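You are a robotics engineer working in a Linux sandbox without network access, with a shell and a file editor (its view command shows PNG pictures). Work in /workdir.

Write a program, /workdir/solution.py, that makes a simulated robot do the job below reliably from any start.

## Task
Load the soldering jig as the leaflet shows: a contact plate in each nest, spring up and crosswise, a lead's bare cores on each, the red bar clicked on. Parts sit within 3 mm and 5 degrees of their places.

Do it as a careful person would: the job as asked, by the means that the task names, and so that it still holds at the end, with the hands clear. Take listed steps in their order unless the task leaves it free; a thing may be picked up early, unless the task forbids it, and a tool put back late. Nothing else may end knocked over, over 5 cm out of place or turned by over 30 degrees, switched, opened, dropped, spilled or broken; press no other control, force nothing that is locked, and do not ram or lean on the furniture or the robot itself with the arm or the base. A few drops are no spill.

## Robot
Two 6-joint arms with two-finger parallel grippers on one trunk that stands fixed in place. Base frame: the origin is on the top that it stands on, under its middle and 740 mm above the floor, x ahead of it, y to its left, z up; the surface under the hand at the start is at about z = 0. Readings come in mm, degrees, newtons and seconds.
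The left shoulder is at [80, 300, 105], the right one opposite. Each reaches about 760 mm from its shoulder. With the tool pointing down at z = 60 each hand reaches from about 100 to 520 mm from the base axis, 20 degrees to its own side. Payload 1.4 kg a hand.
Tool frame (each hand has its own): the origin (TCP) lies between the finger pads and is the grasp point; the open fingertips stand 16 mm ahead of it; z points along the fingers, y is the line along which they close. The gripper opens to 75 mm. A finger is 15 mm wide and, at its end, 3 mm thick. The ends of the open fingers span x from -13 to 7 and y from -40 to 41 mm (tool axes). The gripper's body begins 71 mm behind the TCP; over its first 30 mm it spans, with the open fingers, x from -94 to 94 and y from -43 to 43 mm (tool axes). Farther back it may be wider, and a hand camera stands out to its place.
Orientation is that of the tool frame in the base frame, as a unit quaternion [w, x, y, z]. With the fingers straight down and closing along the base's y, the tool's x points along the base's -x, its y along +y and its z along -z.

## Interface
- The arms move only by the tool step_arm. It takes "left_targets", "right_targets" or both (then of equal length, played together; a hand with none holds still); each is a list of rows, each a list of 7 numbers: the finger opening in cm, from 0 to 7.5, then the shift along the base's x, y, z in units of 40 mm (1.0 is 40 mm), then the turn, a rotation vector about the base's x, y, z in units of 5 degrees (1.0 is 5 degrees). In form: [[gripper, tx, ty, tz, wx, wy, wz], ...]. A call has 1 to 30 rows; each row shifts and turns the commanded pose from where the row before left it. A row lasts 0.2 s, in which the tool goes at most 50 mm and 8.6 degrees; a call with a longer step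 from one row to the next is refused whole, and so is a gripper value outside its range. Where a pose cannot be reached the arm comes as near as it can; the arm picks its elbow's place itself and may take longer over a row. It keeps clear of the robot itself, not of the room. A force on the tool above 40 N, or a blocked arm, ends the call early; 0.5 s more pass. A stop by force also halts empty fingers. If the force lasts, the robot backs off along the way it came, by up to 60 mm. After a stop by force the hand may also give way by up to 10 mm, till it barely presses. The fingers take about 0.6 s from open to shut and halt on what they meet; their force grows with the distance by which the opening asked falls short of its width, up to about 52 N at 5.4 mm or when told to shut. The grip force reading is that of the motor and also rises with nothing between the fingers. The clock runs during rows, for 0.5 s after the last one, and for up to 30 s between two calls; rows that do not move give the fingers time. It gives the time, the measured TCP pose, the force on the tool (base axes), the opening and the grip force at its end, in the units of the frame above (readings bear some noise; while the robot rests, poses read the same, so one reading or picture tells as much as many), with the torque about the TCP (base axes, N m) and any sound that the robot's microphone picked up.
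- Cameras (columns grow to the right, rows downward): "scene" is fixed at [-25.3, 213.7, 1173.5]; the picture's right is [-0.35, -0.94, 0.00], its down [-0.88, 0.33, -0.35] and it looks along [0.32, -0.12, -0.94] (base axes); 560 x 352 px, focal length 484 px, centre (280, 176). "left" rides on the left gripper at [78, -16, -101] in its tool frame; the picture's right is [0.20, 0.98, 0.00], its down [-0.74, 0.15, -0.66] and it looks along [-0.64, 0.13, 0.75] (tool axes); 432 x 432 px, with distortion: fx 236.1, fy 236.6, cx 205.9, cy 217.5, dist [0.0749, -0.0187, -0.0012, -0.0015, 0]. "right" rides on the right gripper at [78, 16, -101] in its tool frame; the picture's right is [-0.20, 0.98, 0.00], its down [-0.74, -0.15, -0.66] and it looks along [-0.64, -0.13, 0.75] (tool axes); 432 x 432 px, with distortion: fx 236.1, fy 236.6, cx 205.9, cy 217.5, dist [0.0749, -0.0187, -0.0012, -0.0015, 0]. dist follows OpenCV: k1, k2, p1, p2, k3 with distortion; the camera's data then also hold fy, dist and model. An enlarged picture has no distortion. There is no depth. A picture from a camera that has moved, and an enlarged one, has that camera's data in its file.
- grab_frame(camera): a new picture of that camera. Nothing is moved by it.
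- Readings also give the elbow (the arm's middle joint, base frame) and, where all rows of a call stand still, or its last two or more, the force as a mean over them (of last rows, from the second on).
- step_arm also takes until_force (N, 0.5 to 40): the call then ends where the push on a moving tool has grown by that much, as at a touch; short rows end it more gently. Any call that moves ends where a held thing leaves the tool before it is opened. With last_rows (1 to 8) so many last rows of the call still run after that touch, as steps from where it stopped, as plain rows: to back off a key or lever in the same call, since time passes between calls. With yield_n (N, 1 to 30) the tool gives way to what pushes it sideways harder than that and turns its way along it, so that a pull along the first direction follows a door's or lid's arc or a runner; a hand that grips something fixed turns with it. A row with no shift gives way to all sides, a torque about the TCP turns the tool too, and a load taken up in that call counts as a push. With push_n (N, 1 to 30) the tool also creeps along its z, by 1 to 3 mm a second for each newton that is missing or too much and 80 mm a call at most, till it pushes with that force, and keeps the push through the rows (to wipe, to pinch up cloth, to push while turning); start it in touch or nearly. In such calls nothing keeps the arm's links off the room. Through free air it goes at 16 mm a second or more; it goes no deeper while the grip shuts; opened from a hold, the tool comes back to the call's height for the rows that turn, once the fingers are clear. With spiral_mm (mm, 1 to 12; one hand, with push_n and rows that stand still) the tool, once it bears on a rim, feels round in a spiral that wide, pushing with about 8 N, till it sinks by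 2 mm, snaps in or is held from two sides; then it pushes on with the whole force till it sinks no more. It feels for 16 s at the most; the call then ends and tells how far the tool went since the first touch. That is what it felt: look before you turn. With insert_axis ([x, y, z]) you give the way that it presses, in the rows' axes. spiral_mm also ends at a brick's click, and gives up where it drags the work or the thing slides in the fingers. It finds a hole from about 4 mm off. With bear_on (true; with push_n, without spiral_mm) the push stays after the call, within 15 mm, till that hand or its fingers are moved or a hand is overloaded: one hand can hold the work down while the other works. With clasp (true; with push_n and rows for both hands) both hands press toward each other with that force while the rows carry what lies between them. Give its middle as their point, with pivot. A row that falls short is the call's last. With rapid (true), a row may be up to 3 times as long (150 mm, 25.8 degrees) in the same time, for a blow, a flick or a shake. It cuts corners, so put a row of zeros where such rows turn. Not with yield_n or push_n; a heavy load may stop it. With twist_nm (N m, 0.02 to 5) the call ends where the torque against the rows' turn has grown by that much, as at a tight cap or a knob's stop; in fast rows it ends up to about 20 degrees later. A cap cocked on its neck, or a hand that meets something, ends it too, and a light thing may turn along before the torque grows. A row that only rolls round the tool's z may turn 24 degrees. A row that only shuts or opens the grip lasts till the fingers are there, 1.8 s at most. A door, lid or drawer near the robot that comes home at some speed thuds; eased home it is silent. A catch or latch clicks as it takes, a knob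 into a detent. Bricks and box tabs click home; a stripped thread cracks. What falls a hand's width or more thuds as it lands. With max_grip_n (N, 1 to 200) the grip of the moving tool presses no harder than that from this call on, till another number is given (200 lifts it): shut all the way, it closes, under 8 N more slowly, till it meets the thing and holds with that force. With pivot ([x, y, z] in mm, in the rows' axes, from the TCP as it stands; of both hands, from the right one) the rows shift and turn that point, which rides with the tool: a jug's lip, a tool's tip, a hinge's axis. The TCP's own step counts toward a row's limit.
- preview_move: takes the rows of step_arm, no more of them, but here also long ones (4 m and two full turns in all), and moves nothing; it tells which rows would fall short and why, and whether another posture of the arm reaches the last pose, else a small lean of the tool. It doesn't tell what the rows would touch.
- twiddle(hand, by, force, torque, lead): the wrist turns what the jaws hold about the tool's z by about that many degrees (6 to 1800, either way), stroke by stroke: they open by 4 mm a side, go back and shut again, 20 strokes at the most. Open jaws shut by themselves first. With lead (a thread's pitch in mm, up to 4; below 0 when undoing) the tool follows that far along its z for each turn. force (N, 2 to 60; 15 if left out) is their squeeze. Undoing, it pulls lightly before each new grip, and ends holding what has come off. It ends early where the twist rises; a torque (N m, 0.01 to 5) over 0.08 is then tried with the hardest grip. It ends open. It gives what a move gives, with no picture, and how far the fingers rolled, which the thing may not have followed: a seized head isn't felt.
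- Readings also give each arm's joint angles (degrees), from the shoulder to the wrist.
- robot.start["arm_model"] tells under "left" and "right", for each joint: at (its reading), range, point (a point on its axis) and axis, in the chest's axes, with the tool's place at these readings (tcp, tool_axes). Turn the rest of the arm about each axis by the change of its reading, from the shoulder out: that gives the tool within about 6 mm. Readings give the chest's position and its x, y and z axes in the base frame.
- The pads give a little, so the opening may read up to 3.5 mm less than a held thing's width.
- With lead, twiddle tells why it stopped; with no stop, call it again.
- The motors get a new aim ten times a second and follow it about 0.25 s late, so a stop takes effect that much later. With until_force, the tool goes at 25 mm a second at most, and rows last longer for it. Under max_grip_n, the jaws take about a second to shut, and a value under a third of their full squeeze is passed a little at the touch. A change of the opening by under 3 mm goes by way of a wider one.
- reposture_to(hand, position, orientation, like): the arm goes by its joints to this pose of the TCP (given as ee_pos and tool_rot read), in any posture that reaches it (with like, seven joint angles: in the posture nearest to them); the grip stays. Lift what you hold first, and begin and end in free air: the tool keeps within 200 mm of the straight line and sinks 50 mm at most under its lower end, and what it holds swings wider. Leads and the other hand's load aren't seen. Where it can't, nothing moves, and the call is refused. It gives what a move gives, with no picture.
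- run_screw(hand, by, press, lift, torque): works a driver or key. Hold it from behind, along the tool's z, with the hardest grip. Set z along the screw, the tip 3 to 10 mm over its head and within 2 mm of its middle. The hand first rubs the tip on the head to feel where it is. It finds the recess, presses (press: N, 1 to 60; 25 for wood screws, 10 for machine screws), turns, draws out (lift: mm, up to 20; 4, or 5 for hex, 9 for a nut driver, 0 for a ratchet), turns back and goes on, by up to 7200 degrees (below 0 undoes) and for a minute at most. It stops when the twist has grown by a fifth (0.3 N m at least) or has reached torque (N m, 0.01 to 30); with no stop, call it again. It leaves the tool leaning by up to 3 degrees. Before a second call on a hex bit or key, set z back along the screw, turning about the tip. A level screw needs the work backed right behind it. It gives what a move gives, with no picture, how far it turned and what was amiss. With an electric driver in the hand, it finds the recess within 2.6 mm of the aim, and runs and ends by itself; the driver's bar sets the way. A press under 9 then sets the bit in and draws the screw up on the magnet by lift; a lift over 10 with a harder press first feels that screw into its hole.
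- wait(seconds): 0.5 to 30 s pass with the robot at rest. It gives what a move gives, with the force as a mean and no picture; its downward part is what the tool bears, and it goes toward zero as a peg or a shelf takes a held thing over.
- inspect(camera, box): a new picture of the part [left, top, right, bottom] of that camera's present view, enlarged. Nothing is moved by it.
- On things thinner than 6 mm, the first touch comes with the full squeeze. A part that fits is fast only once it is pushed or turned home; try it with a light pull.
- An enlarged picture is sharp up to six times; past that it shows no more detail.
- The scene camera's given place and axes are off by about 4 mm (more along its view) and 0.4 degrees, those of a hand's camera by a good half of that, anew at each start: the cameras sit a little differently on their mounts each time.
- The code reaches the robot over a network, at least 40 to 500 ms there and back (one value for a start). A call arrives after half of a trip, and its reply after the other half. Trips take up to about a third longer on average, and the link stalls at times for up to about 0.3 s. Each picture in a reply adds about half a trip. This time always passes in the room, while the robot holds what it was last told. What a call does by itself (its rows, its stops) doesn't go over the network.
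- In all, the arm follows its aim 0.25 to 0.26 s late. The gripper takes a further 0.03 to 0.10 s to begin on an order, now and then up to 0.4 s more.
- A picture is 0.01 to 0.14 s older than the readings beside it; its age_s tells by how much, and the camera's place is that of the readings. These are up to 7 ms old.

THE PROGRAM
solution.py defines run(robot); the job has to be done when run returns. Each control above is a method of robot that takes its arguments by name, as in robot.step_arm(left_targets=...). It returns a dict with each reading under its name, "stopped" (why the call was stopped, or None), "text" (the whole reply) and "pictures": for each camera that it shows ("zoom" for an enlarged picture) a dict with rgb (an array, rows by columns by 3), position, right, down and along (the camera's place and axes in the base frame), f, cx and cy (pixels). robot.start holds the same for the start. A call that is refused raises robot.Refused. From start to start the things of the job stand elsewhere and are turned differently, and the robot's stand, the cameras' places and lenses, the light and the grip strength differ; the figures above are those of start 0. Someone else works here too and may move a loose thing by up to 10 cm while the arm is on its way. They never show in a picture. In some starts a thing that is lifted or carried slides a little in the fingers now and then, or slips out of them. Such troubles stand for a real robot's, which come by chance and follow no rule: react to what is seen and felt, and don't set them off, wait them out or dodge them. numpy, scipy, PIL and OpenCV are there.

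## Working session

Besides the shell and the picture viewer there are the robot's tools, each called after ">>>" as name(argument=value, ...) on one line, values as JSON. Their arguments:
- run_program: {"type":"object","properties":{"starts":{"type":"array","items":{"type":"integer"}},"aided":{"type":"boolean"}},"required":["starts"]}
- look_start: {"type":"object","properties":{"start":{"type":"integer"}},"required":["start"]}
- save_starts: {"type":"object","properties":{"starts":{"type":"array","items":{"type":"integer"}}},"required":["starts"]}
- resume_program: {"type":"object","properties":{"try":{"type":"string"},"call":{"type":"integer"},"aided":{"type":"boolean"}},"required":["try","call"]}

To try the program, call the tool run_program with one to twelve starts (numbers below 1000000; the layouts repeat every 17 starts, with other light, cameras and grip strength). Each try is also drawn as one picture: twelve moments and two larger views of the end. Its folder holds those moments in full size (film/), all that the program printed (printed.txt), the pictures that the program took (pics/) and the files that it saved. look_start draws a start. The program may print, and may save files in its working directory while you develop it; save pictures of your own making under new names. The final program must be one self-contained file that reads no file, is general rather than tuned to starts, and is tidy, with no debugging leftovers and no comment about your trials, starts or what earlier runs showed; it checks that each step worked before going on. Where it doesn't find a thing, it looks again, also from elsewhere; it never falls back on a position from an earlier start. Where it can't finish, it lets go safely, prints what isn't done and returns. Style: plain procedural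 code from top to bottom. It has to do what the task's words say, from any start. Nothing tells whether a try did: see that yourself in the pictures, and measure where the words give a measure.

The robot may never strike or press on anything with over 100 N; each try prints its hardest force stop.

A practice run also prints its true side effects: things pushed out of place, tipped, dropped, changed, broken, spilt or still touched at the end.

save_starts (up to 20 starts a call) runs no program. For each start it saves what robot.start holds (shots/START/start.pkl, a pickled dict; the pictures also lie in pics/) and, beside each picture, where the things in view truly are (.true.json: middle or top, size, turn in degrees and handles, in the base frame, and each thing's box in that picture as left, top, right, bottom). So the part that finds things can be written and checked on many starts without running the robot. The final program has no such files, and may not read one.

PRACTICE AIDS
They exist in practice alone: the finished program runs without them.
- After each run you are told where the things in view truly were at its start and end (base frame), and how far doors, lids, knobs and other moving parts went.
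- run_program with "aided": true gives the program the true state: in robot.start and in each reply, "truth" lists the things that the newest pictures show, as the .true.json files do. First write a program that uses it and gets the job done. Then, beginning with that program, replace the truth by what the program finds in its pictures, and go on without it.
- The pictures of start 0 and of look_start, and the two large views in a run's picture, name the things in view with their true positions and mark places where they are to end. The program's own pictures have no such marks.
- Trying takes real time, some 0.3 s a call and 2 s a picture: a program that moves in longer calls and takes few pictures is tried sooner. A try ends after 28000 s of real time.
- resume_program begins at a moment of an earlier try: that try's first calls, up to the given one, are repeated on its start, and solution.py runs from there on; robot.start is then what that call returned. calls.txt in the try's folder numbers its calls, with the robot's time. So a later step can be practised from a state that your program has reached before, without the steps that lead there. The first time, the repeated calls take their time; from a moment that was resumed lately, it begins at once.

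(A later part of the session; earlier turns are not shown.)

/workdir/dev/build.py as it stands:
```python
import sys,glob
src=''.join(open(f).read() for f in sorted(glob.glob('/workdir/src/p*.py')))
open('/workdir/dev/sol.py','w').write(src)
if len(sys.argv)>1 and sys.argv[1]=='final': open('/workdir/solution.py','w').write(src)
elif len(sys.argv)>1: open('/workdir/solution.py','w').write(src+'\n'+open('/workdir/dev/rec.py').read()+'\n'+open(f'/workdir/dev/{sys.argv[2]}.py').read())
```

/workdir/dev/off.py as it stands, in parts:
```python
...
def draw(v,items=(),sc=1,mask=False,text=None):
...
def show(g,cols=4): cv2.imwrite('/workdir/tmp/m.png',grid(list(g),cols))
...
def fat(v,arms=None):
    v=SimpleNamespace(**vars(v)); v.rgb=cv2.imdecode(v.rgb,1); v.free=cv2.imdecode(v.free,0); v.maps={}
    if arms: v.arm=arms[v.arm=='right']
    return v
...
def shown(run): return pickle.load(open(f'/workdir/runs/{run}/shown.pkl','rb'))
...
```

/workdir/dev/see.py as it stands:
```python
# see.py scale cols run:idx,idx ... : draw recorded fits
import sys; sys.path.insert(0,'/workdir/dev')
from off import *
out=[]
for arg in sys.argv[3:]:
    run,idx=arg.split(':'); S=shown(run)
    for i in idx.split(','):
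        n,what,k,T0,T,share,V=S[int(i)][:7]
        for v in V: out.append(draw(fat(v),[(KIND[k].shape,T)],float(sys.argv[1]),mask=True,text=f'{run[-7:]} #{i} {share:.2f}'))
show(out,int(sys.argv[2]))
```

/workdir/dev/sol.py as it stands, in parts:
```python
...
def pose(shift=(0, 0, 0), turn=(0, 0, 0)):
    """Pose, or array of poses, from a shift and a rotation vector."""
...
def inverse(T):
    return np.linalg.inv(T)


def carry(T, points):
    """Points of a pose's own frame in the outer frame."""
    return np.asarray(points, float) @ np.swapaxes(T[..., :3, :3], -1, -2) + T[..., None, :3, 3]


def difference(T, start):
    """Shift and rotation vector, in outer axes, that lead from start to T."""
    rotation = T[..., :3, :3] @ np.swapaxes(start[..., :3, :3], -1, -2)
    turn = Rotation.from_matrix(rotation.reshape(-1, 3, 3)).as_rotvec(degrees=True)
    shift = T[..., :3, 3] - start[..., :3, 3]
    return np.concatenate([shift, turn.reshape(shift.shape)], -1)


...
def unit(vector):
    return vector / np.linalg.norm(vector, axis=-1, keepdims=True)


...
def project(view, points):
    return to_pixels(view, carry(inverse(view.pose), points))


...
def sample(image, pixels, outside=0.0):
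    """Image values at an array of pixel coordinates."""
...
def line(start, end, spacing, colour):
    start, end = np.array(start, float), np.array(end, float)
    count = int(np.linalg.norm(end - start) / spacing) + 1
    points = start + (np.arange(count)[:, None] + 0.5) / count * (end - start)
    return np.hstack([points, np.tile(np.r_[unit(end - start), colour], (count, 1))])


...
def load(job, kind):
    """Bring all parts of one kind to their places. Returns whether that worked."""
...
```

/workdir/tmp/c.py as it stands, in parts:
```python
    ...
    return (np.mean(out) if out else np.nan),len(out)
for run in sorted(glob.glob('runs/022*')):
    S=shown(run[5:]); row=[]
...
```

View /workdir/tmp/m.png

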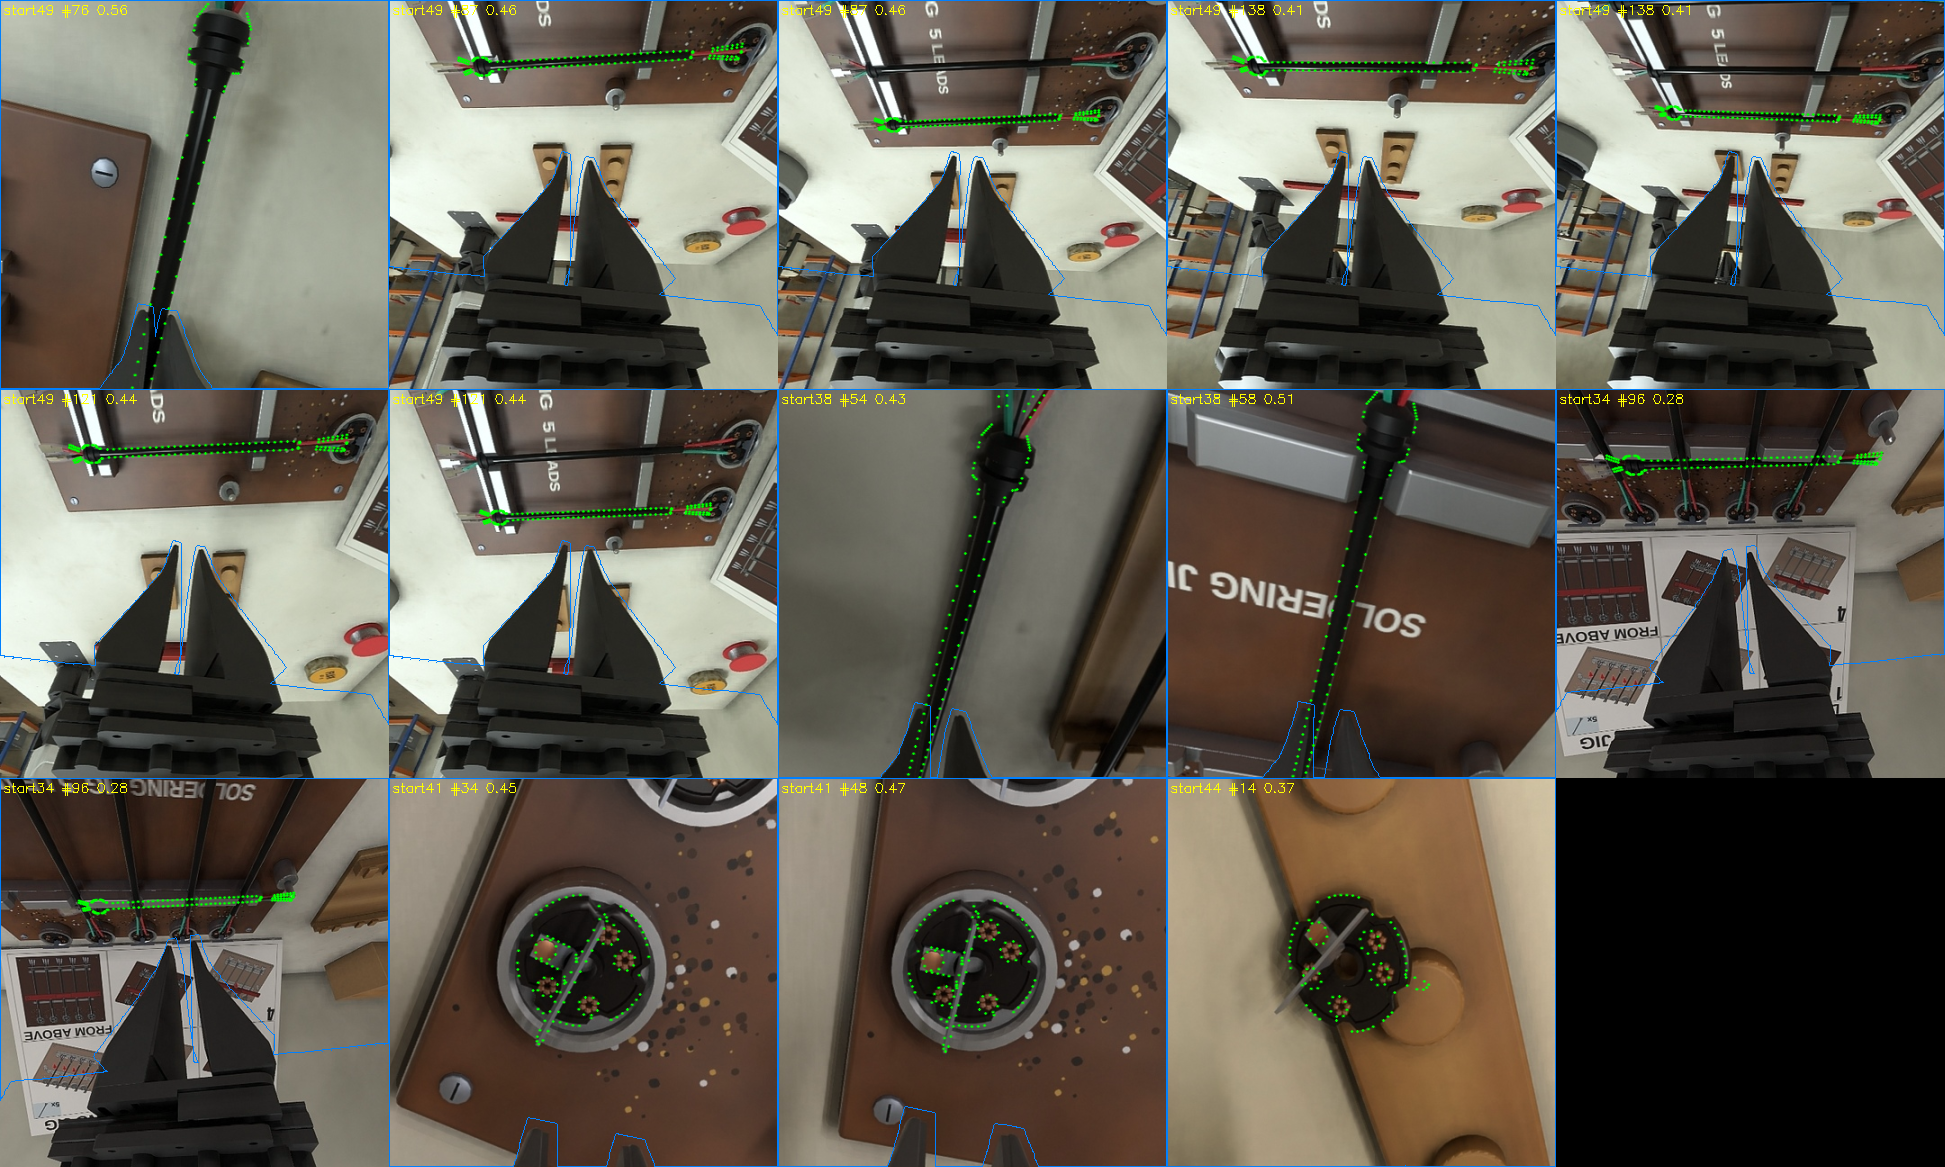

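```bash
cd /workdir && cat > tmp/c2.py <<'E'
import sys; sys.path.insert(0,'/workdir/dev')
from off import *
out=[]
for run,i,k,pt in (('022_start49',87,0,(190,0,0)),('022_start49',87,0,(-10,0,0)),('022_start49',138,1,(190,0,0)),('022_start49',121,0,(190,0,0)),('022_start49',136,0,(190,0,0)),('022_start38',54,0,(0,0,0)),('022_start38',53,0,(-10,0,0)),('022_start38',53,0,(190,0,0))):
    n,what,kk,T0,T,share,V=shown(run)[i]; v=fat(V[k]); c=project(v,carry(T,[pt]))[0]
    M=np.array([[5,0,220-5*c[0]],[0,5,180-5*c[1]]]); out.append(cv2.warpAffine(v.rgb[:,:,::-1],M,(440,360),flags=cv2.INTER_CUBIC))
    print(run,i,T[:3,3].round(1),difference(T,pose((-92.8,round(T[1,3]/50)*50,27.5))).round(1))
show(out,4)
E
python3 tmp/c2.py; grep -n "plan \|left \[\|examine lead\|LOADED\|CLICK" runs/022_start49/log.txt | grep -v settled | cut -c1-170 | sed -n '/LOADED plate/,$p' | awk 'NR<60'
```

```text
022_start49 87 [ -88.7 -100.9   37.9] [ 4.1 -0.9 10.4 -0.1  2.3  0. ]
022_start49 87 [ -88.7 -100.9   37.9] [ 4.1 -0.9 10.4 -0.1  2.3  0. ]
022_start49 138 [-93.5 -99.8  30.7] [-0.7  0.2  3.2 -0.6 -0.4  0.3]
022_start49 121 [ -93.  -100.4   30.2] [-0.2 -0.4  2.7  0.3 -0.6 -0.2]
022_start49 136 [ -95.9 -101.    30.5] [-3.1 -1.   3.   2.1 -0.3  0.3]
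022_start38 54 [-37.4 469.6   5. ] [ 55.4  19.6 -22.5   0.1   2.7 172.9]
022_start38 53 [-34.2 471.9   4.5] [ 58.6  21.9 -23.    0.2   2.2 174.3]
022_start38 53 [-34.2 471.9   4.5] [ 58.6  21.9 -23.    0.2   2.2 174.3]
155:244 525 LOADED plate True
156:248 535 examine lead #45 at [-94.8 101.3  24.5] yaw -90 tilt 0 moved [ -2.8 157.3  -3.5  -0.1   0.3 179.8] share 0.32/241
157:252 542 examine lead #46 at [-96.2  97.6  28.1] yaw -90 tilt 0 moved [ -4.2 153.6   0.1   0.5  -0.3 179.9] share 0.33/212
158:256 551 examine lead #47 at [-90.1 489.4   9.5] yaw -6 tilt 2 moved [-171.6   14.     5.5    0.8   -3.7  179.7] share 0.64/308
160:256 551 plan lead left 4 13.77 [-92.8 100.   27.5] tilt 0 [ 56.4   0.   10.3   0.  -10.    0. ] 16
188:281 601 left [ 0.4  0.2  0.5  0.   0.4 -0. ]
189:285 609 examine lead #54 at [-77.2 281.7  24.3] yaw -8 tilt 2 moved [-166.2   22.6    4.3    1.1    2.6 -178.5] share 0.61/308
191:285 609 plan lead left 3 0.94 [-92.8  50.   27.5] tilt 0 [58.5  0.   9.5  0.   0.   0. ] 16
216:309 654 left [-0.1 -0.3  1.9  0.1  0.   0.1]
217:313 662 examine lead #62 at [-72.2 329.5  22. ] yaw -7 tilt 1 moved [-161.2   22.4    2.    -0.6    1.6 -178.2] share 0.68/308
219:313 662 plan lead left 2 2.78 [-92.8   0.   27.5] tilt 0 [58.5  0.   9.5  0.   0.   0. ] 16
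244:336 706 left [ 0.1  0.1  0.3 -0.   1.1  0. ]
245:340 714 examine lead #68 at [-64.6 374.4  24.4] yaw -8 tilt 3 moved [-181.6   23.2    4.4    0.8    4.1 -178.6] share 0.61/308
247:340 714 plan lead left 1 1.21 [-92.8 -50.   27.5] tilt 0 [58.5  0.   9.5  0.   0.   0. ] 16
266:359 751 left [ 0.1  0.1  0.9 -0.1 -0.1 -0. ]
267:363 758 examine lead #74 at [-164.3  165.7    6.8] yaw -0 tilt 1 moved [-24.3  -0.3   2.8   0.4   0.4  -0.2] share 0.68/308
269:363 758 plan lead left 0 8.75 [ -92.8 -100.    27.5] tilt 0 [74.6  0.  10.1  0.  10.   0. ] 10
324:408 845 left [-0.9  0.2  9.7 -0.3  0.7  0.1]
326:408 845 plan lead left 0 1.90 [ -92.8 -100.    27.5] tilt 0 [58.5  0.   9.5  0.   0.   0. ] 16
328:414 861 examine lead #87 at [ -88.7 -100.9   37.9] yaw 0 tilt 2 moved [ 5.  -1.1  0.7  0.2  1.7 -0.1] share 0.46/308
330:414 861 plan lead left 0 1.44 [ -92.8 -100.    27.5] tilt 0 [58.5  0.   9.5  0.   0.   0. ] 16
332:420 878 examine lead #89 at [ -89.  -101.2   37.6] yaw 1 tilt 3 moved [-0.3 -0.3 -0.4  0.7  0.2  0.5] share 0.46/308
334:420 878 plan lead left 0 2.67 [ -92.8 -100.    27.5] tilt 0 [ 54.4   0.   10.6   0.  -20.    0. ] 16
362:447 927 left [-1.7 -0.   1.9  0.5  0.8 -0. ]
365:453 936 examine lead #100 at [-92.6 100.2  28.4] yaw -0 tilt 0 moved [ 0.2  0.2  0.9  0.  -0.  -0.1] share 0.43/308
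368:459 942 examine lead #101 at [-92.3  49.8  28.7] yaw 0 tilt 1 moved [ 0.5 -0.2  1.2  0.2  0.7  0.3] share 0.39/308
371:465 950 examine lead #102 at [-94.    0.1  29.2] yaw -0 tilt 0 moved [-1.2  0.1  1.7  0.2  0.4 -0.1] share 0.41/308
374:471 957 examine lead #103 at [-91.9 -50.   29.1] yaw 0 tilt 0 moved [0.9 0.  1.6 0.  0.2 0.1] share 0.43/308
377:477 964 examine lead #104 at [ -95.8 -100.1   30.1] yaw 0 tilt 0 moved [-3.  -0.1  2.6  0.1  0.1  0.4] share 0.45/308
380:483 971 examine lead #105 at [ -95.6 -100.5   30.3] yaw 0 tilt 1 moved [-2.8 -0.5  2.8 -0.1 -0.9  0.4] share 0.51/308
381:487 977 examine lead #106 at [ -94.6 -101.2   30.6] yaw 1 tilt 1 moved [-0.2 -1.1  1.2 -0.  -0.5  0.6] share 0.46/308
383:487 977 plan lead left 0 2.70 [ -92.8 -100.    27.5] tilt 0 [60.6  0.  10.1  0.  10.   0. ] 16
407:510 1020 left [-1.1  0.7  1.8 -0.3  1.2 -0.3]
410:516 1028 examine lead #115 at [-92.4 100.   28.5] yaw -0 tilt 0 moved [ 0.4  0.   1.   0.1 -0.2 -0.1] share 0.42/308
413:522 1036 examine lead #116 at [-94.2  49.7  28.8] yaw 0 tilt 0 moved [-1.4 -0.3  1.3  0.1  0.2  0.2] share 0.40/308
416:528 1042 examine lead #117 at [-92.6   0.1  28.5] yaw -0 tilt 0 moved [ 0.2  0.1  1.  -0.   0.1 -0.1] share 0.43/308
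419:534 1050 examine lead #118 at [-92.  -49.9  29.1] yaw 0 tilt 1 moved [0.8 0.1 1.6 0.2 1.2 0.2] share 0.41/308
422:540 1057 examine lead #119 at [-94.  -99.6  29.7] yaw -0 tilt 1 moved [-1.2  0.4  2.2 -0.  -1.  -0.3] share 0.49/308
425:546 1068 examine lead #120 at [-93.2 -99.6  30.5] yaw -0 tilt 0 moved [-0.4  0.4  3.   0.3 -0.3 -0.4] share 0.38/308
426:550 1074 examine lead #121 at [ -93.  -100.4   30.2] yaw -0 tilt 1 moved [ 0.9 -1.1  0.8  0.6 -1.8  0. ] share 0.44/308
428:550 1074 plan lead left 0 1.87 [ -92.8 -100.    27.5] tilt 0 [ 54.4   0.   10.6   0.  -20.    0. ] 16
459:578 1126 left [-1.   0.1  1.4  0.4 -0.2 -0.2]
462:584 1134 examine lead #130 at [-92.4 100.   28.9] yaw 0 tilt 1 moved [0.4 0.  1.4 0.1 0.8 0.1] share 0.43/308
465:590 1141 examine lead #131 at [-94.2  49.7  29.2] yaw 0 tilt 0 moved [-1.4 -0.3  1.7  0.1  0.2  0.1] share 0.39/308
468:596 1148 examine lead #132 at [-93.6  -0.1  29.5] yaw -0 tilt 1 moved [-0.8 -0.1  2.  -0.   0.5 -0. ] share 0.41/308
471:602 1155 examine lead #133 at [-91.9 -50.   29.4] yaw 0 tilt 1 moved [0.9 0.  1.9 0.1 1.3 0.2] share 0.41/308
474:608 1162 examine lead #134 at [ -94.4 -100.1   29.5] yaw 0 tilt 0 moved [-1.6 -0.1  2.   0.1 -0.4  0.3] share 0.49/308
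477:614 1169 examine lead #135 at [ -95.  -100.3   29.5] yaw 0 tilt 1 moved [-2.2 -0.3  2.   0.  -1.   0.3] share 0.49/308
478:618 1176 examine lead #136 at [ -95.9 -101.    30.5] yaw 0 tilt 2 moved [-2.  -1.1  1.7  1.7 -0.1  0.5] share 0.43/308
480:618 1176 plan lead left 0 1.93 [ -92.8 -100.    27.5] tilt 0 [60.6  0.  10.1  0.  10.   0. ] 16
482:624 1194 examine lead #138 at [-93.5 -99.8  30.7] yaw 0 tilt 1 moved [ 2.4  1.2  0.2 -2.7 -0.1  0. ] share 0.41/308
484:624 1194 plan lead left 0 2.24 [ -92.8 -100.    27.5] tilt 0 [ 56.4   0.   10.3   0.  -10.    0. ] 16
512:651 1243 left [-1.8  0.1  2.4 -0.  -0.1 -0.2]
515:657 1251 examine lead #149 at [-92.8 100.1  28.4] yaw 0 tilt 0 moved [-0.   0.1  0.9  0.1  0.2  0. ] share 0.42/308
518:663 1258 examine lead #150 at [-92.4  49.8  28.4] yaw 0 tilt 0 moved [ 0.4 -0.2  0.9  0.1  0.1  0.2] share 0.43/308
521:669 1265 examine lead #151 at [-92.5   0.   28.6] yaw -0 tilt 0 moved [ 0.3  0.   1.1  0.   0.1 -0.1] share 0.43/308
524:675 1272 examine lead #152 at [-94.2 -49.9  29.2] yaw 0 tilt 0 moved [-1.4  0.1  1.7  0.1  0.3  0. ] share 0.41/308
527:681 1284 examine lead #153 at [ -94.2 -100.2   30.1] yaw 0 tilt 0 moved [-1.4 -0.2  2.6  0.2 -0.1  0.1] share 0.38/308
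528:681 1284 LOADED lead True
```

View /workdir/tmp/m.png

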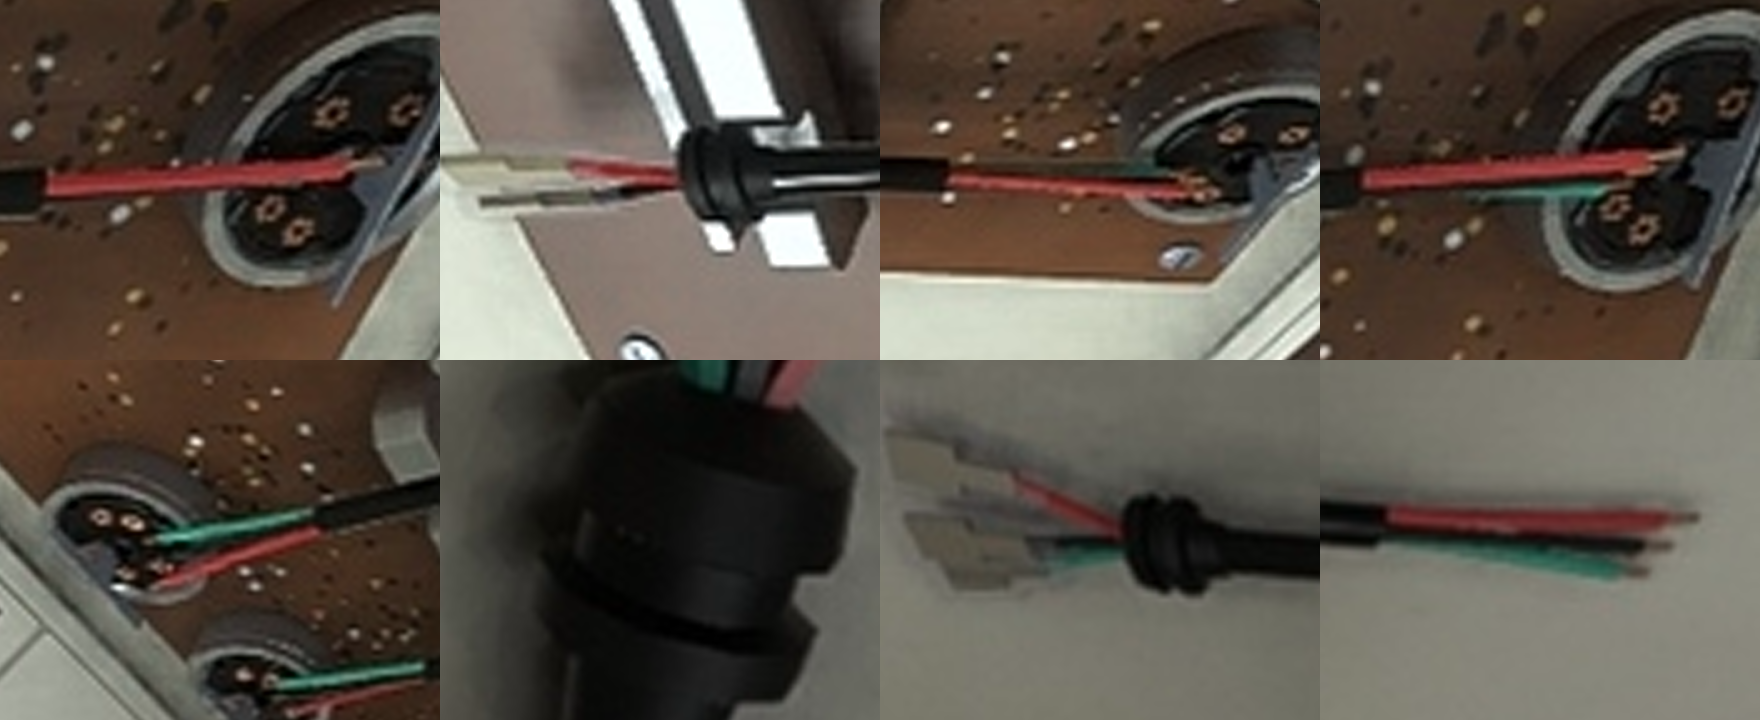

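```bash
cd /workdir && python3 - <<'E'
import json,glob
for s in range(17):
    T={}
    for f in glob.glob(f'shots/{s}/**/*.true.json',recursive=True):
        d=json.load(open(f)); d=d if isinstance(d,list) else d.get('things',d)
        for t in d: T[(t['name'],tuple(t['centre']))]=t
    print(s,[(t['centre'],t['yaw'],t.get('tilt')) for t in T.values() if 'stripped' in t['name']])
print([t for t in T.values() if 'stripped' in t['name']][0])
E
python3 dev/see.py 0.72 6 022_start49:74,75,76,77,78,79,80,81,82,83,84,85,86,153,152; sed -n '/^363 758 plan/,/^408 845 left/p' runs/022_start49/log.txt | grep -v "settled\|align" | cut -c1-150 | head -32
```

```text
0 [([287.0, 460.0, 5.0], -38.0, 1), ([411.0, 379.0, 21.0], -74.0, 0), ([256.0, 30.0, 17.0], 177.0, 1), ([443.0, 43.0, 17.0], 2.0, 1), ([371.0, 254.0, 20.0], -84.0, 7)]
1 [([432.0, 581.0, 5.0], -86.0, 1), ([378.0, 490.0, 21.0], -95.0, 0), ([374.0, 443.0, 21.0], -95.0, 0), ([312.0, 381.0, 21.0], 83.0, 1), ([272.0, 324.0, 8.0], -87.0, 1)]
2 [([256.0, 501.0, 5.0], 112.0, 1), ([366.0, 453.0, 21.0], -76.0, 0), ([377.0, 408.0, 21.0], -76.0, 0), ([389.0, 362.0, 21.0], -76.0, 0), ([382.0, 275.0, 5.0], -91.0, 1)]
3 [([341.0, 627.0, 21.0], -90.0, 0), ([341.0, 701.0, 5.0], 92.0, 1), ([341.0, 533.0, 21.0], -90.0, 0), ([341.0, 486.0, 21.0], -90.0, 0), ([340.0, 439.0, 21.0], -90.0, 0)]
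4 [([310.0, 660.0, 21.0], -88.0, 0), ([260.0, 725.0, 5.0], 83.0, 1), ([314.0, 519.0, 21.0], -88.0, 0), ([316.0, 472.0, 21.0], -88.0, 0)]
5 [([272.0, 741.0, 5.0], 105.0, 1), ([367.0, 619.0, 21.0], -97.0, 0), ([246.0, 296.0, 17.0], 169.0, 1), ([355.0, 525.0, 21.0], -97.0, 0), ([349.0, 479.0, 21.0], -97.0, 0)]
6 [([230.0, 394.0, 5.0], -57.0, 1), ([222.0, 73.0, 5.0], 91.0, 1), ([239.0, 212.0, 21.0], -94.0, 0), ([236.0, 166.0, 21.0], -94.0, 0)]
7 [([291.0, 641.0, 5.0], -87.0, 1), ([293.0, 486.0, 21.0], -89.0, 0), ([294.0, 439.0, 21.0], -89.0, 0), ([295.0, 392.0, 21.0], -89.0, 0)]
8 [([322.0, 731.0, 5.0], -55.0, 1), ([306.0, 598.0, 21.0], -92.0, 0), ([305.0, 551.0, 21.0], -92.0, 0), ([303.0, 504.0, 21.0], -92.0, 0), ([372.0, 285.0, 17.0], 180.0, 1)]
9 [([357.0, 632.0, 21.0], -93.0, 0), ([355.0, 585.0, 21.0], -93.0, 0), ([287.0, 765.0, 5.0], 49.0, 1), ([350.0, 491.0, 21.0], -93.0, 0), ([278.0, 391.0, 16.0], 120.0, 1)]
10 [([140.0, 520.0, 5.0], 10.0, 1), ([256.0, 385.0, 21.0], -75.0, 0), ([268.0, 339.0, 21.0], -75.0, 0), ([280.0, 294.0, 21.0], -75.0, 0), ([208.0, 25.0, 17.0], -177.0, 1)]
11 [([321.0, 540.0, 5.0], -70.0, 1), ([354.0, 393.0, 21.0], -87.0, 0), ([357.0, 346.0, 21.0], -87.0, 0), ([283.0, 260.0, 19.0], -68.0, 7)]
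12 [([288.0, 727.0, 5.0], -47.0, 1), ([364.0, 557.0, 21.0], -82.0, 0), ([370.0, 510.0, 21.0], -82.0, 0), ([292.0, 426.0, 5.0], 87.0, 1)]
13 [([214.0, 652.0, 5.0], 55.0, 1), ([320.0, 502.0, 21.0], -99.0, 0), ([313.0, 456.0, 21.0], -99.0, 0), ([306.0, 409.0, 21.0], -99.0, 0), ([299.0, 363.0, 21.0], -99.0, 0)]
14 [([409.0, 752.0, 5.0], -50.0, 1), ([414.0, 621.0, 21.0], -89.0, 0), ([415.0, 574.0, 21.0], -89.0, 0), ([416.0, 527.0, 21.0], -89.0, 0), ([313.0, 302.0, 17.0], 0.0, 1)]
15 [([319.0, 682.0, 5.0], -96.0, 1), ([342.0, 565.0, 21.0], -97.0, 0), ([336.0, 518.0, 21.0], -97.0, 0), ([330.0, 472.0, 21.0], -97.0, 0), ([245.0, 365.0, 5.0], -90.0, 1)]
16 [([309.0, 418.0, 5.0], -87.0, 1), ([391.0, 306.0, 21.0], -92.0, 0), ([389.0, 259.0, 21.0], -92.0, 0), ([388.0, 212.0, 21.0], -92.0, 0), ([303.0, 7.0, 17.0], 169.0, 1)]
{'name': 'stripped lead', 'centre': [309.0, 418.0, 5.0], 'size': [24.0, 249.0, 13.0], 'yaw': -87.0, 'tilt': 1, 'foot_top_z': [-4.0, 14.0], 'box': [315, -18, 428, 173]}
363 758 plan lead left 0 8.75 [ -92.8 -100.    27.5] tilt 0 [74.6  0.  10.1  0.  10.   0. ] 10
365 767 sight lead #75 at [-164.6  165.5    6.6] yaw -0 tilt 1 moved [-0.3 -0.2 -0.3  0.   0.  -0. ] share 0.67/73
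366 771 at grasp [ 0.2 -0.2  2.3] [-0.2 -0.3  1. ]
367 774 at grasp [ 0.5 -0.3  2.4] [ 1.6 -0.6  3.3]
368 777 at grasp [ 0.5 -0.3  2.3] [0.7 0.1 4.1]
369 779 shut 5.10
370 780 lifted 5.10 [-0.9  0.5 -1. ]
371 780 sight lead #76 at [-162.8  165.3   31.2] yaw -0 tilt 1 moved [ 0.3  0.1 -0.  -0.  -0.3 -0.2] share 0.56/52
374 784 sight lead #77 at [-93.9 -97.8  60.5] yaw 0 tilt 1 moved [-0.9  0.2  0.2 -0.   0.3 -0.2] share 0.46/51
375 784 sight lead #78 at [-88.7 -97.6  59.9] yaw 0 tilt 1 moved [ 4.2  0.4 -0.4  0.   0.2 -0.3] share 0.52/57
377 790 hover [ 2.1  0.6 -0.9  0.  -0.9  0. ]
379 794 hover [ 1.9  0.4 -0.1  0.2 -0.7  0.1]
381 797 hover [ 1.9  0.5 -0.   0.1 -0.6  0.1]
383 801 hover [ 1.8  0.6  0.   0.  -0.6  0. ]
387 809 sight lead #79 at [-92.9 -99.9  37.4] yaw 0 tilt 1 moved [ 0.1 -0.3 -0.3  0.   0.   0.1] share 0.50/51
388 809 sight lead #80 at [-93.1 -99.8  36.5] yaw 0 tilt 1 moved [-0.  -0.2 -1.1 -0.  -0.   0.1] share 0.53/51
388 809 down [-0.3  0.9  7. ] [-0.1  0.1  9.9 -0.5  0.1  0.2]
390 814 hover [ 1.3  0.1 -2.8 -0.1  0.2  0.2]
392 818 hover [ 0.2  0.1 -2.8 -0.1  0.1  0.2]
396 826 sight lead #81 at [-94.4 -99.9  37.6] yaw 0 tilt 1 moved [ 0.2 -0.  -0.2  0.   0.1  0.1] share 0.49/52
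397 826 sight lead #82 at [-94.5 -99.8  36.9] yaw 0 tilt 1 moved [ 0.2  0.  -0.9 -0.   0.4  0.2] share 0.52/52
397 826 down [ 1.2 -1.2  8.9] [-1.6  0.1 10.1 -0.5  0.4  0.3]
399 832 hover [-0.1  0.1 -2.7  0.1  0.5  0.1]
403 839 sight lead #83 at [-94.9 -99.9  37.4] yaw 0 tilt 1 moved [-0.   0.1 -0.1 -0.   0.2 -0. ] share 0.47/52
404 839 sight lead #84 at [-94.9 -99.8  36.8] yaw 0 tilt 1 moved [-0.1  0.2 -0.7 -0.   0.  -0. ] share 0.50/52
404 839 down [0.5 0.1 8.7] [-2.1  0.1  9.9 -0.3  0.6  0.2]
408 845 sight lead #85 at [-93.7 -99.8  37.2] yaw 0 tilt 1 moved [ 1.2  0.1 -0.2 -0.   0.1 -0.1] share 0.48/66
408 845 left [-0.9  0.2  9.7 -0.3  0.7  0.1]
```

View /workdir/tmp/m.png

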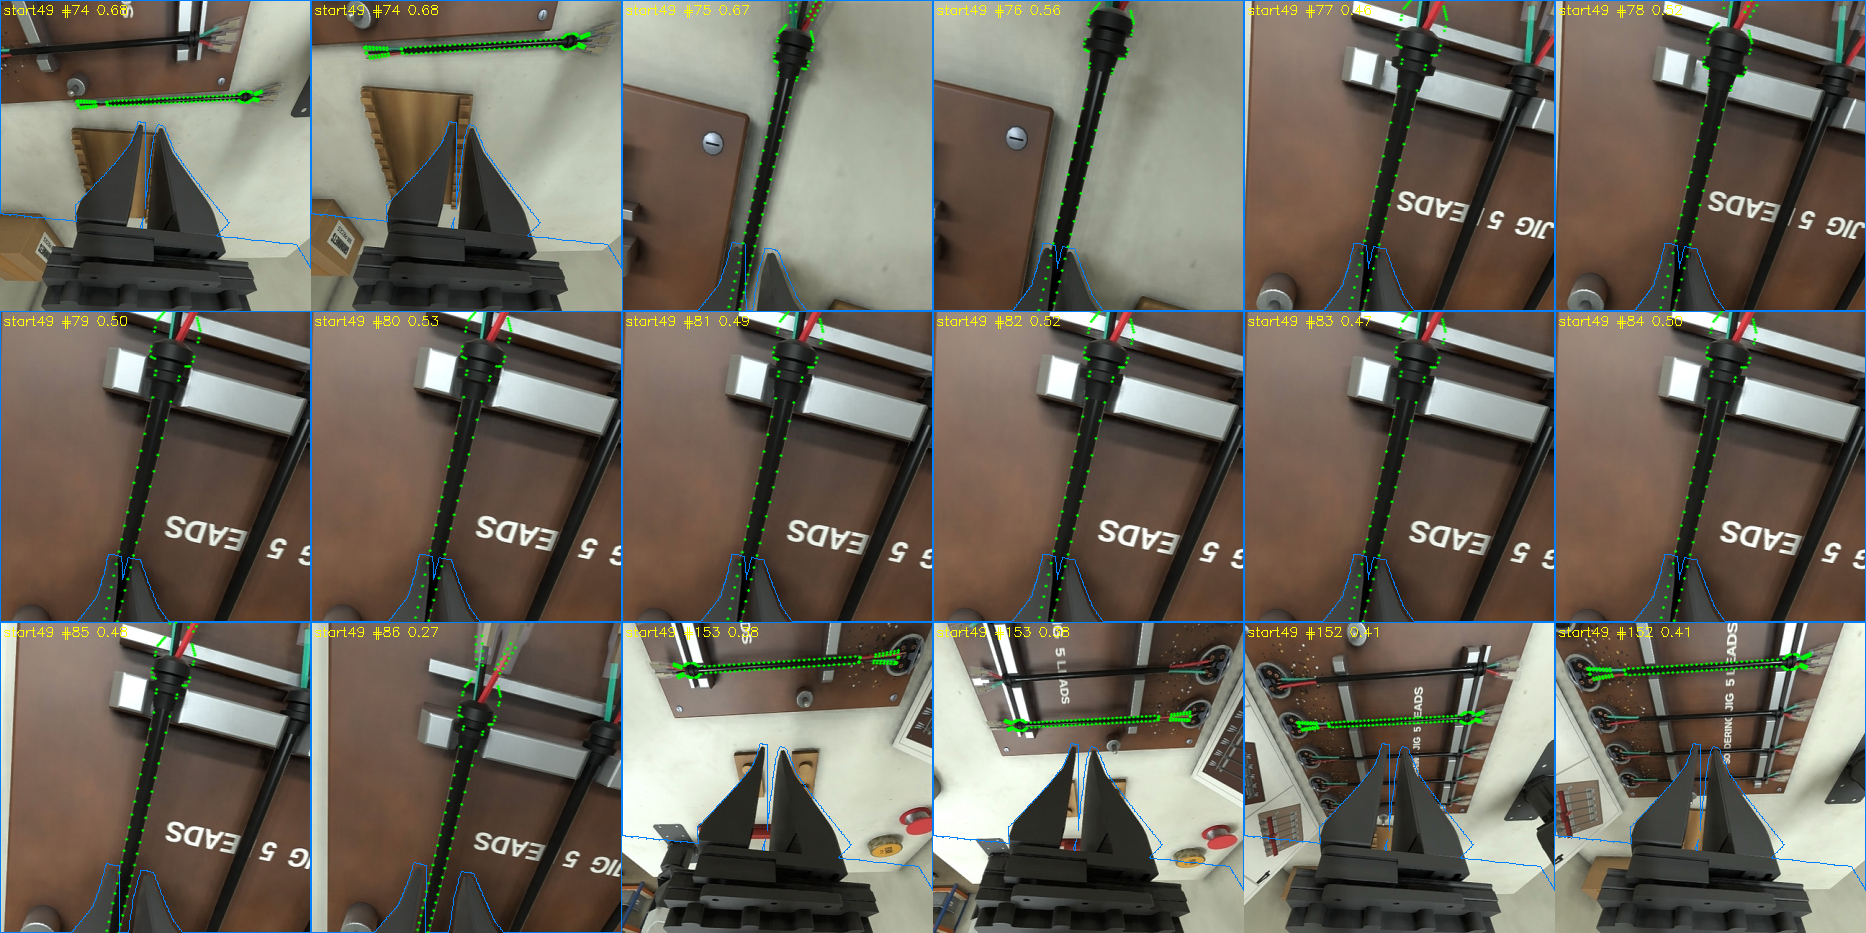

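```bash
cd /workdir && cat > tmp/c2.py <<'E'
import sys; sys.path.insert(0,'/workdir/dev')
from off import *
out=[]
S=shown('022_start49')
for i,k,pt,z in [(153,0,(190,-0,0),5),(153,0,(-15,0,0),5),(153,1,(190,0,0),5),(153,1,(-15,0,0),5),(75,0,(-8,0,0),3),(76,0,(-3,0,0),3),(78,0,(-5,0,0),3),(72,0,(-8,0,0),3)]:
    n,what,kk,T0,T,share,V=S[i]; v=fat(V[k]); c=project(v,carry(T,[pt]))[0]
    M=np.array([[z,0,220-z*c[0]],[0,z,180-z*c[1]]]); out.append(cv2.warpAffine(v.rgb[:,:,::-1],M,(440,360),flags=cv2.INTER_CUBIC))
for i in range(len(S)-4,len(S)): out.append(draw(fat(S[i][6][0]),[],1)[:360])
show(out,4)
E
python3 tmp/c2.py; python3 -c "
import cv2; print(cv2.imread('/workdir/runs/022_start49/film.png').shape)"
```

```text
(1000, 1280, 3)
```

View /workdir/tmp/m.png

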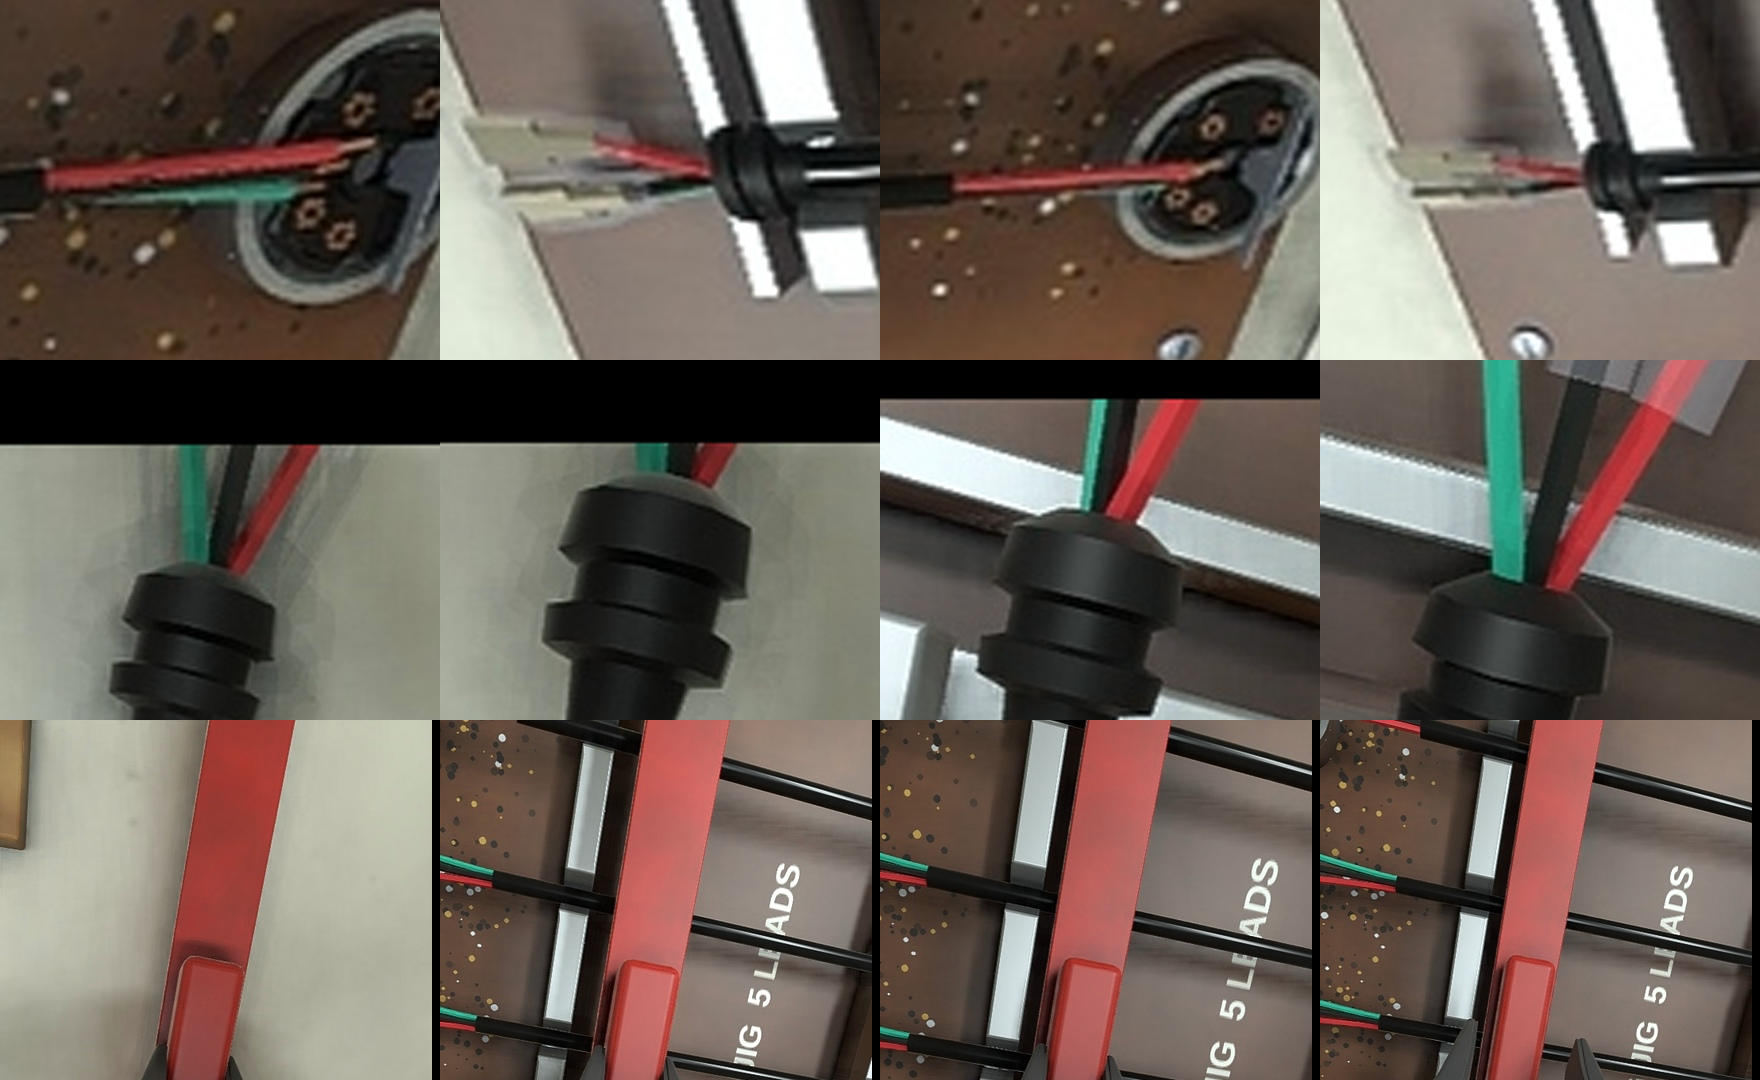

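View /workdir/runs/022_start49/film.png

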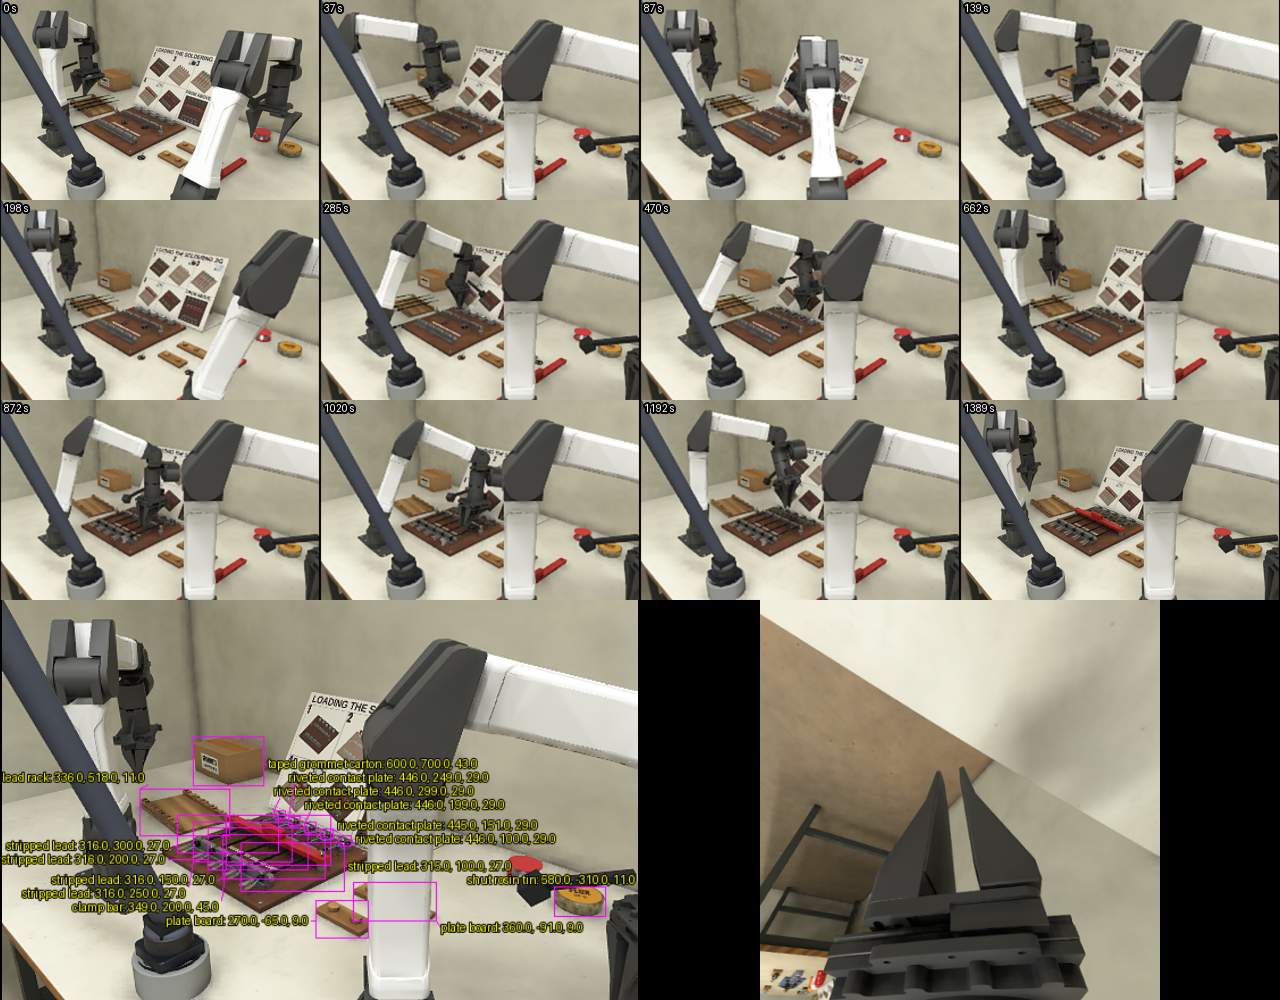

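```bash
cd /workdir
cat > tmp/c3.py <<'E'
import sys; sys.path.insert(0,'/workdir/dev')
from off import *
C=[]
for run in sorted(glob.glob('runs/022*')):
    for i,(n,what,k,T0,T,share,V) in enumerate(shown(run[5:])):
        if k=='lead' and what=='sight' and share>.56:
            eye=carry(inverse(T),[V[0].pose[:3,3]])[0]; ang=np.degrees(np.arctan2(eye[0],np.hypot(eye[1],eye[2])))
            C.append((ang,run[-2:],i,eye,T,V[0]))
C.sort(key=lambda c:c[0]); print([(round(c[0])) for c in C])
out=[]
for c in [C[int(f*(len(C)-1))] for f in (0,.1,.2,.35,.5,.65,.8,1)]:
    ang,run,i,eye,T,v=c; v=fat(v); left=unit(np.cross(eye,(1,0,0))); s=14
    X,Y=np.meshgrid(np.arange(-42,16,1/s),np.arange(14,-14,-1/s))
    P=X[...,None]*(1,0,0)+Y[...,None]*left
    im=sample(v.rgb,project(v,carry(T,P.reshape(-1,3))).reshape(X.shape+(2,)))[:,:,::-1]
    im=(255*(im/255)**.55).astype(np.uint8).copy()
    for x in range(-40,16,2): cv2.line(im,(int((x+42)*s),0),(int((x+42)*s),16 if x%10 else 40),(0,255,255),1)
    for y in range(-12,13,2): cv2.line(im,(im.shape[1]-(16 if y%10 else 40),int((14-y)*s)),(im.shape[1],int((14-y)*s)),(0,255,255),1)
    cv2.putText(im,f'{run}#{i} ang{ang:.0f} eye{eye.round()}',(3,im.shape[0]-8),0,.6,(0,255,255),1); out.append(im)
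show(out,2)
E
python3 tmp/c3.py
```

```text
[-23, -23, -22, -22, -22, -22, -21, -21, -21, -20, -20, -20, -20, -20, -20, -18, -17, -17, -17, -14, -14, -14, -14, -12, -12, -12, -12, -11, -11, -11, -11, -11, -10, -10, -10, -10, -10, -10, -10, -10, -10, -10, -10, -10, -10, -10, -10, -10, -9, -9, -9, -9, -9, -9, -9, -9, -9, -9, -9, -9, -9, -9, -9, -9, -8, -8, -8, -8, -8, -8, -8, -8, -8, -8, -8, -8, -8, -8, -7, -7, -6, -2, -2, -1, -1, 0, 0, 0, 0, 0, 0, 0, 1, 1, 2, 2, 2, 2, 3, 7, 64, 69, 69]
```

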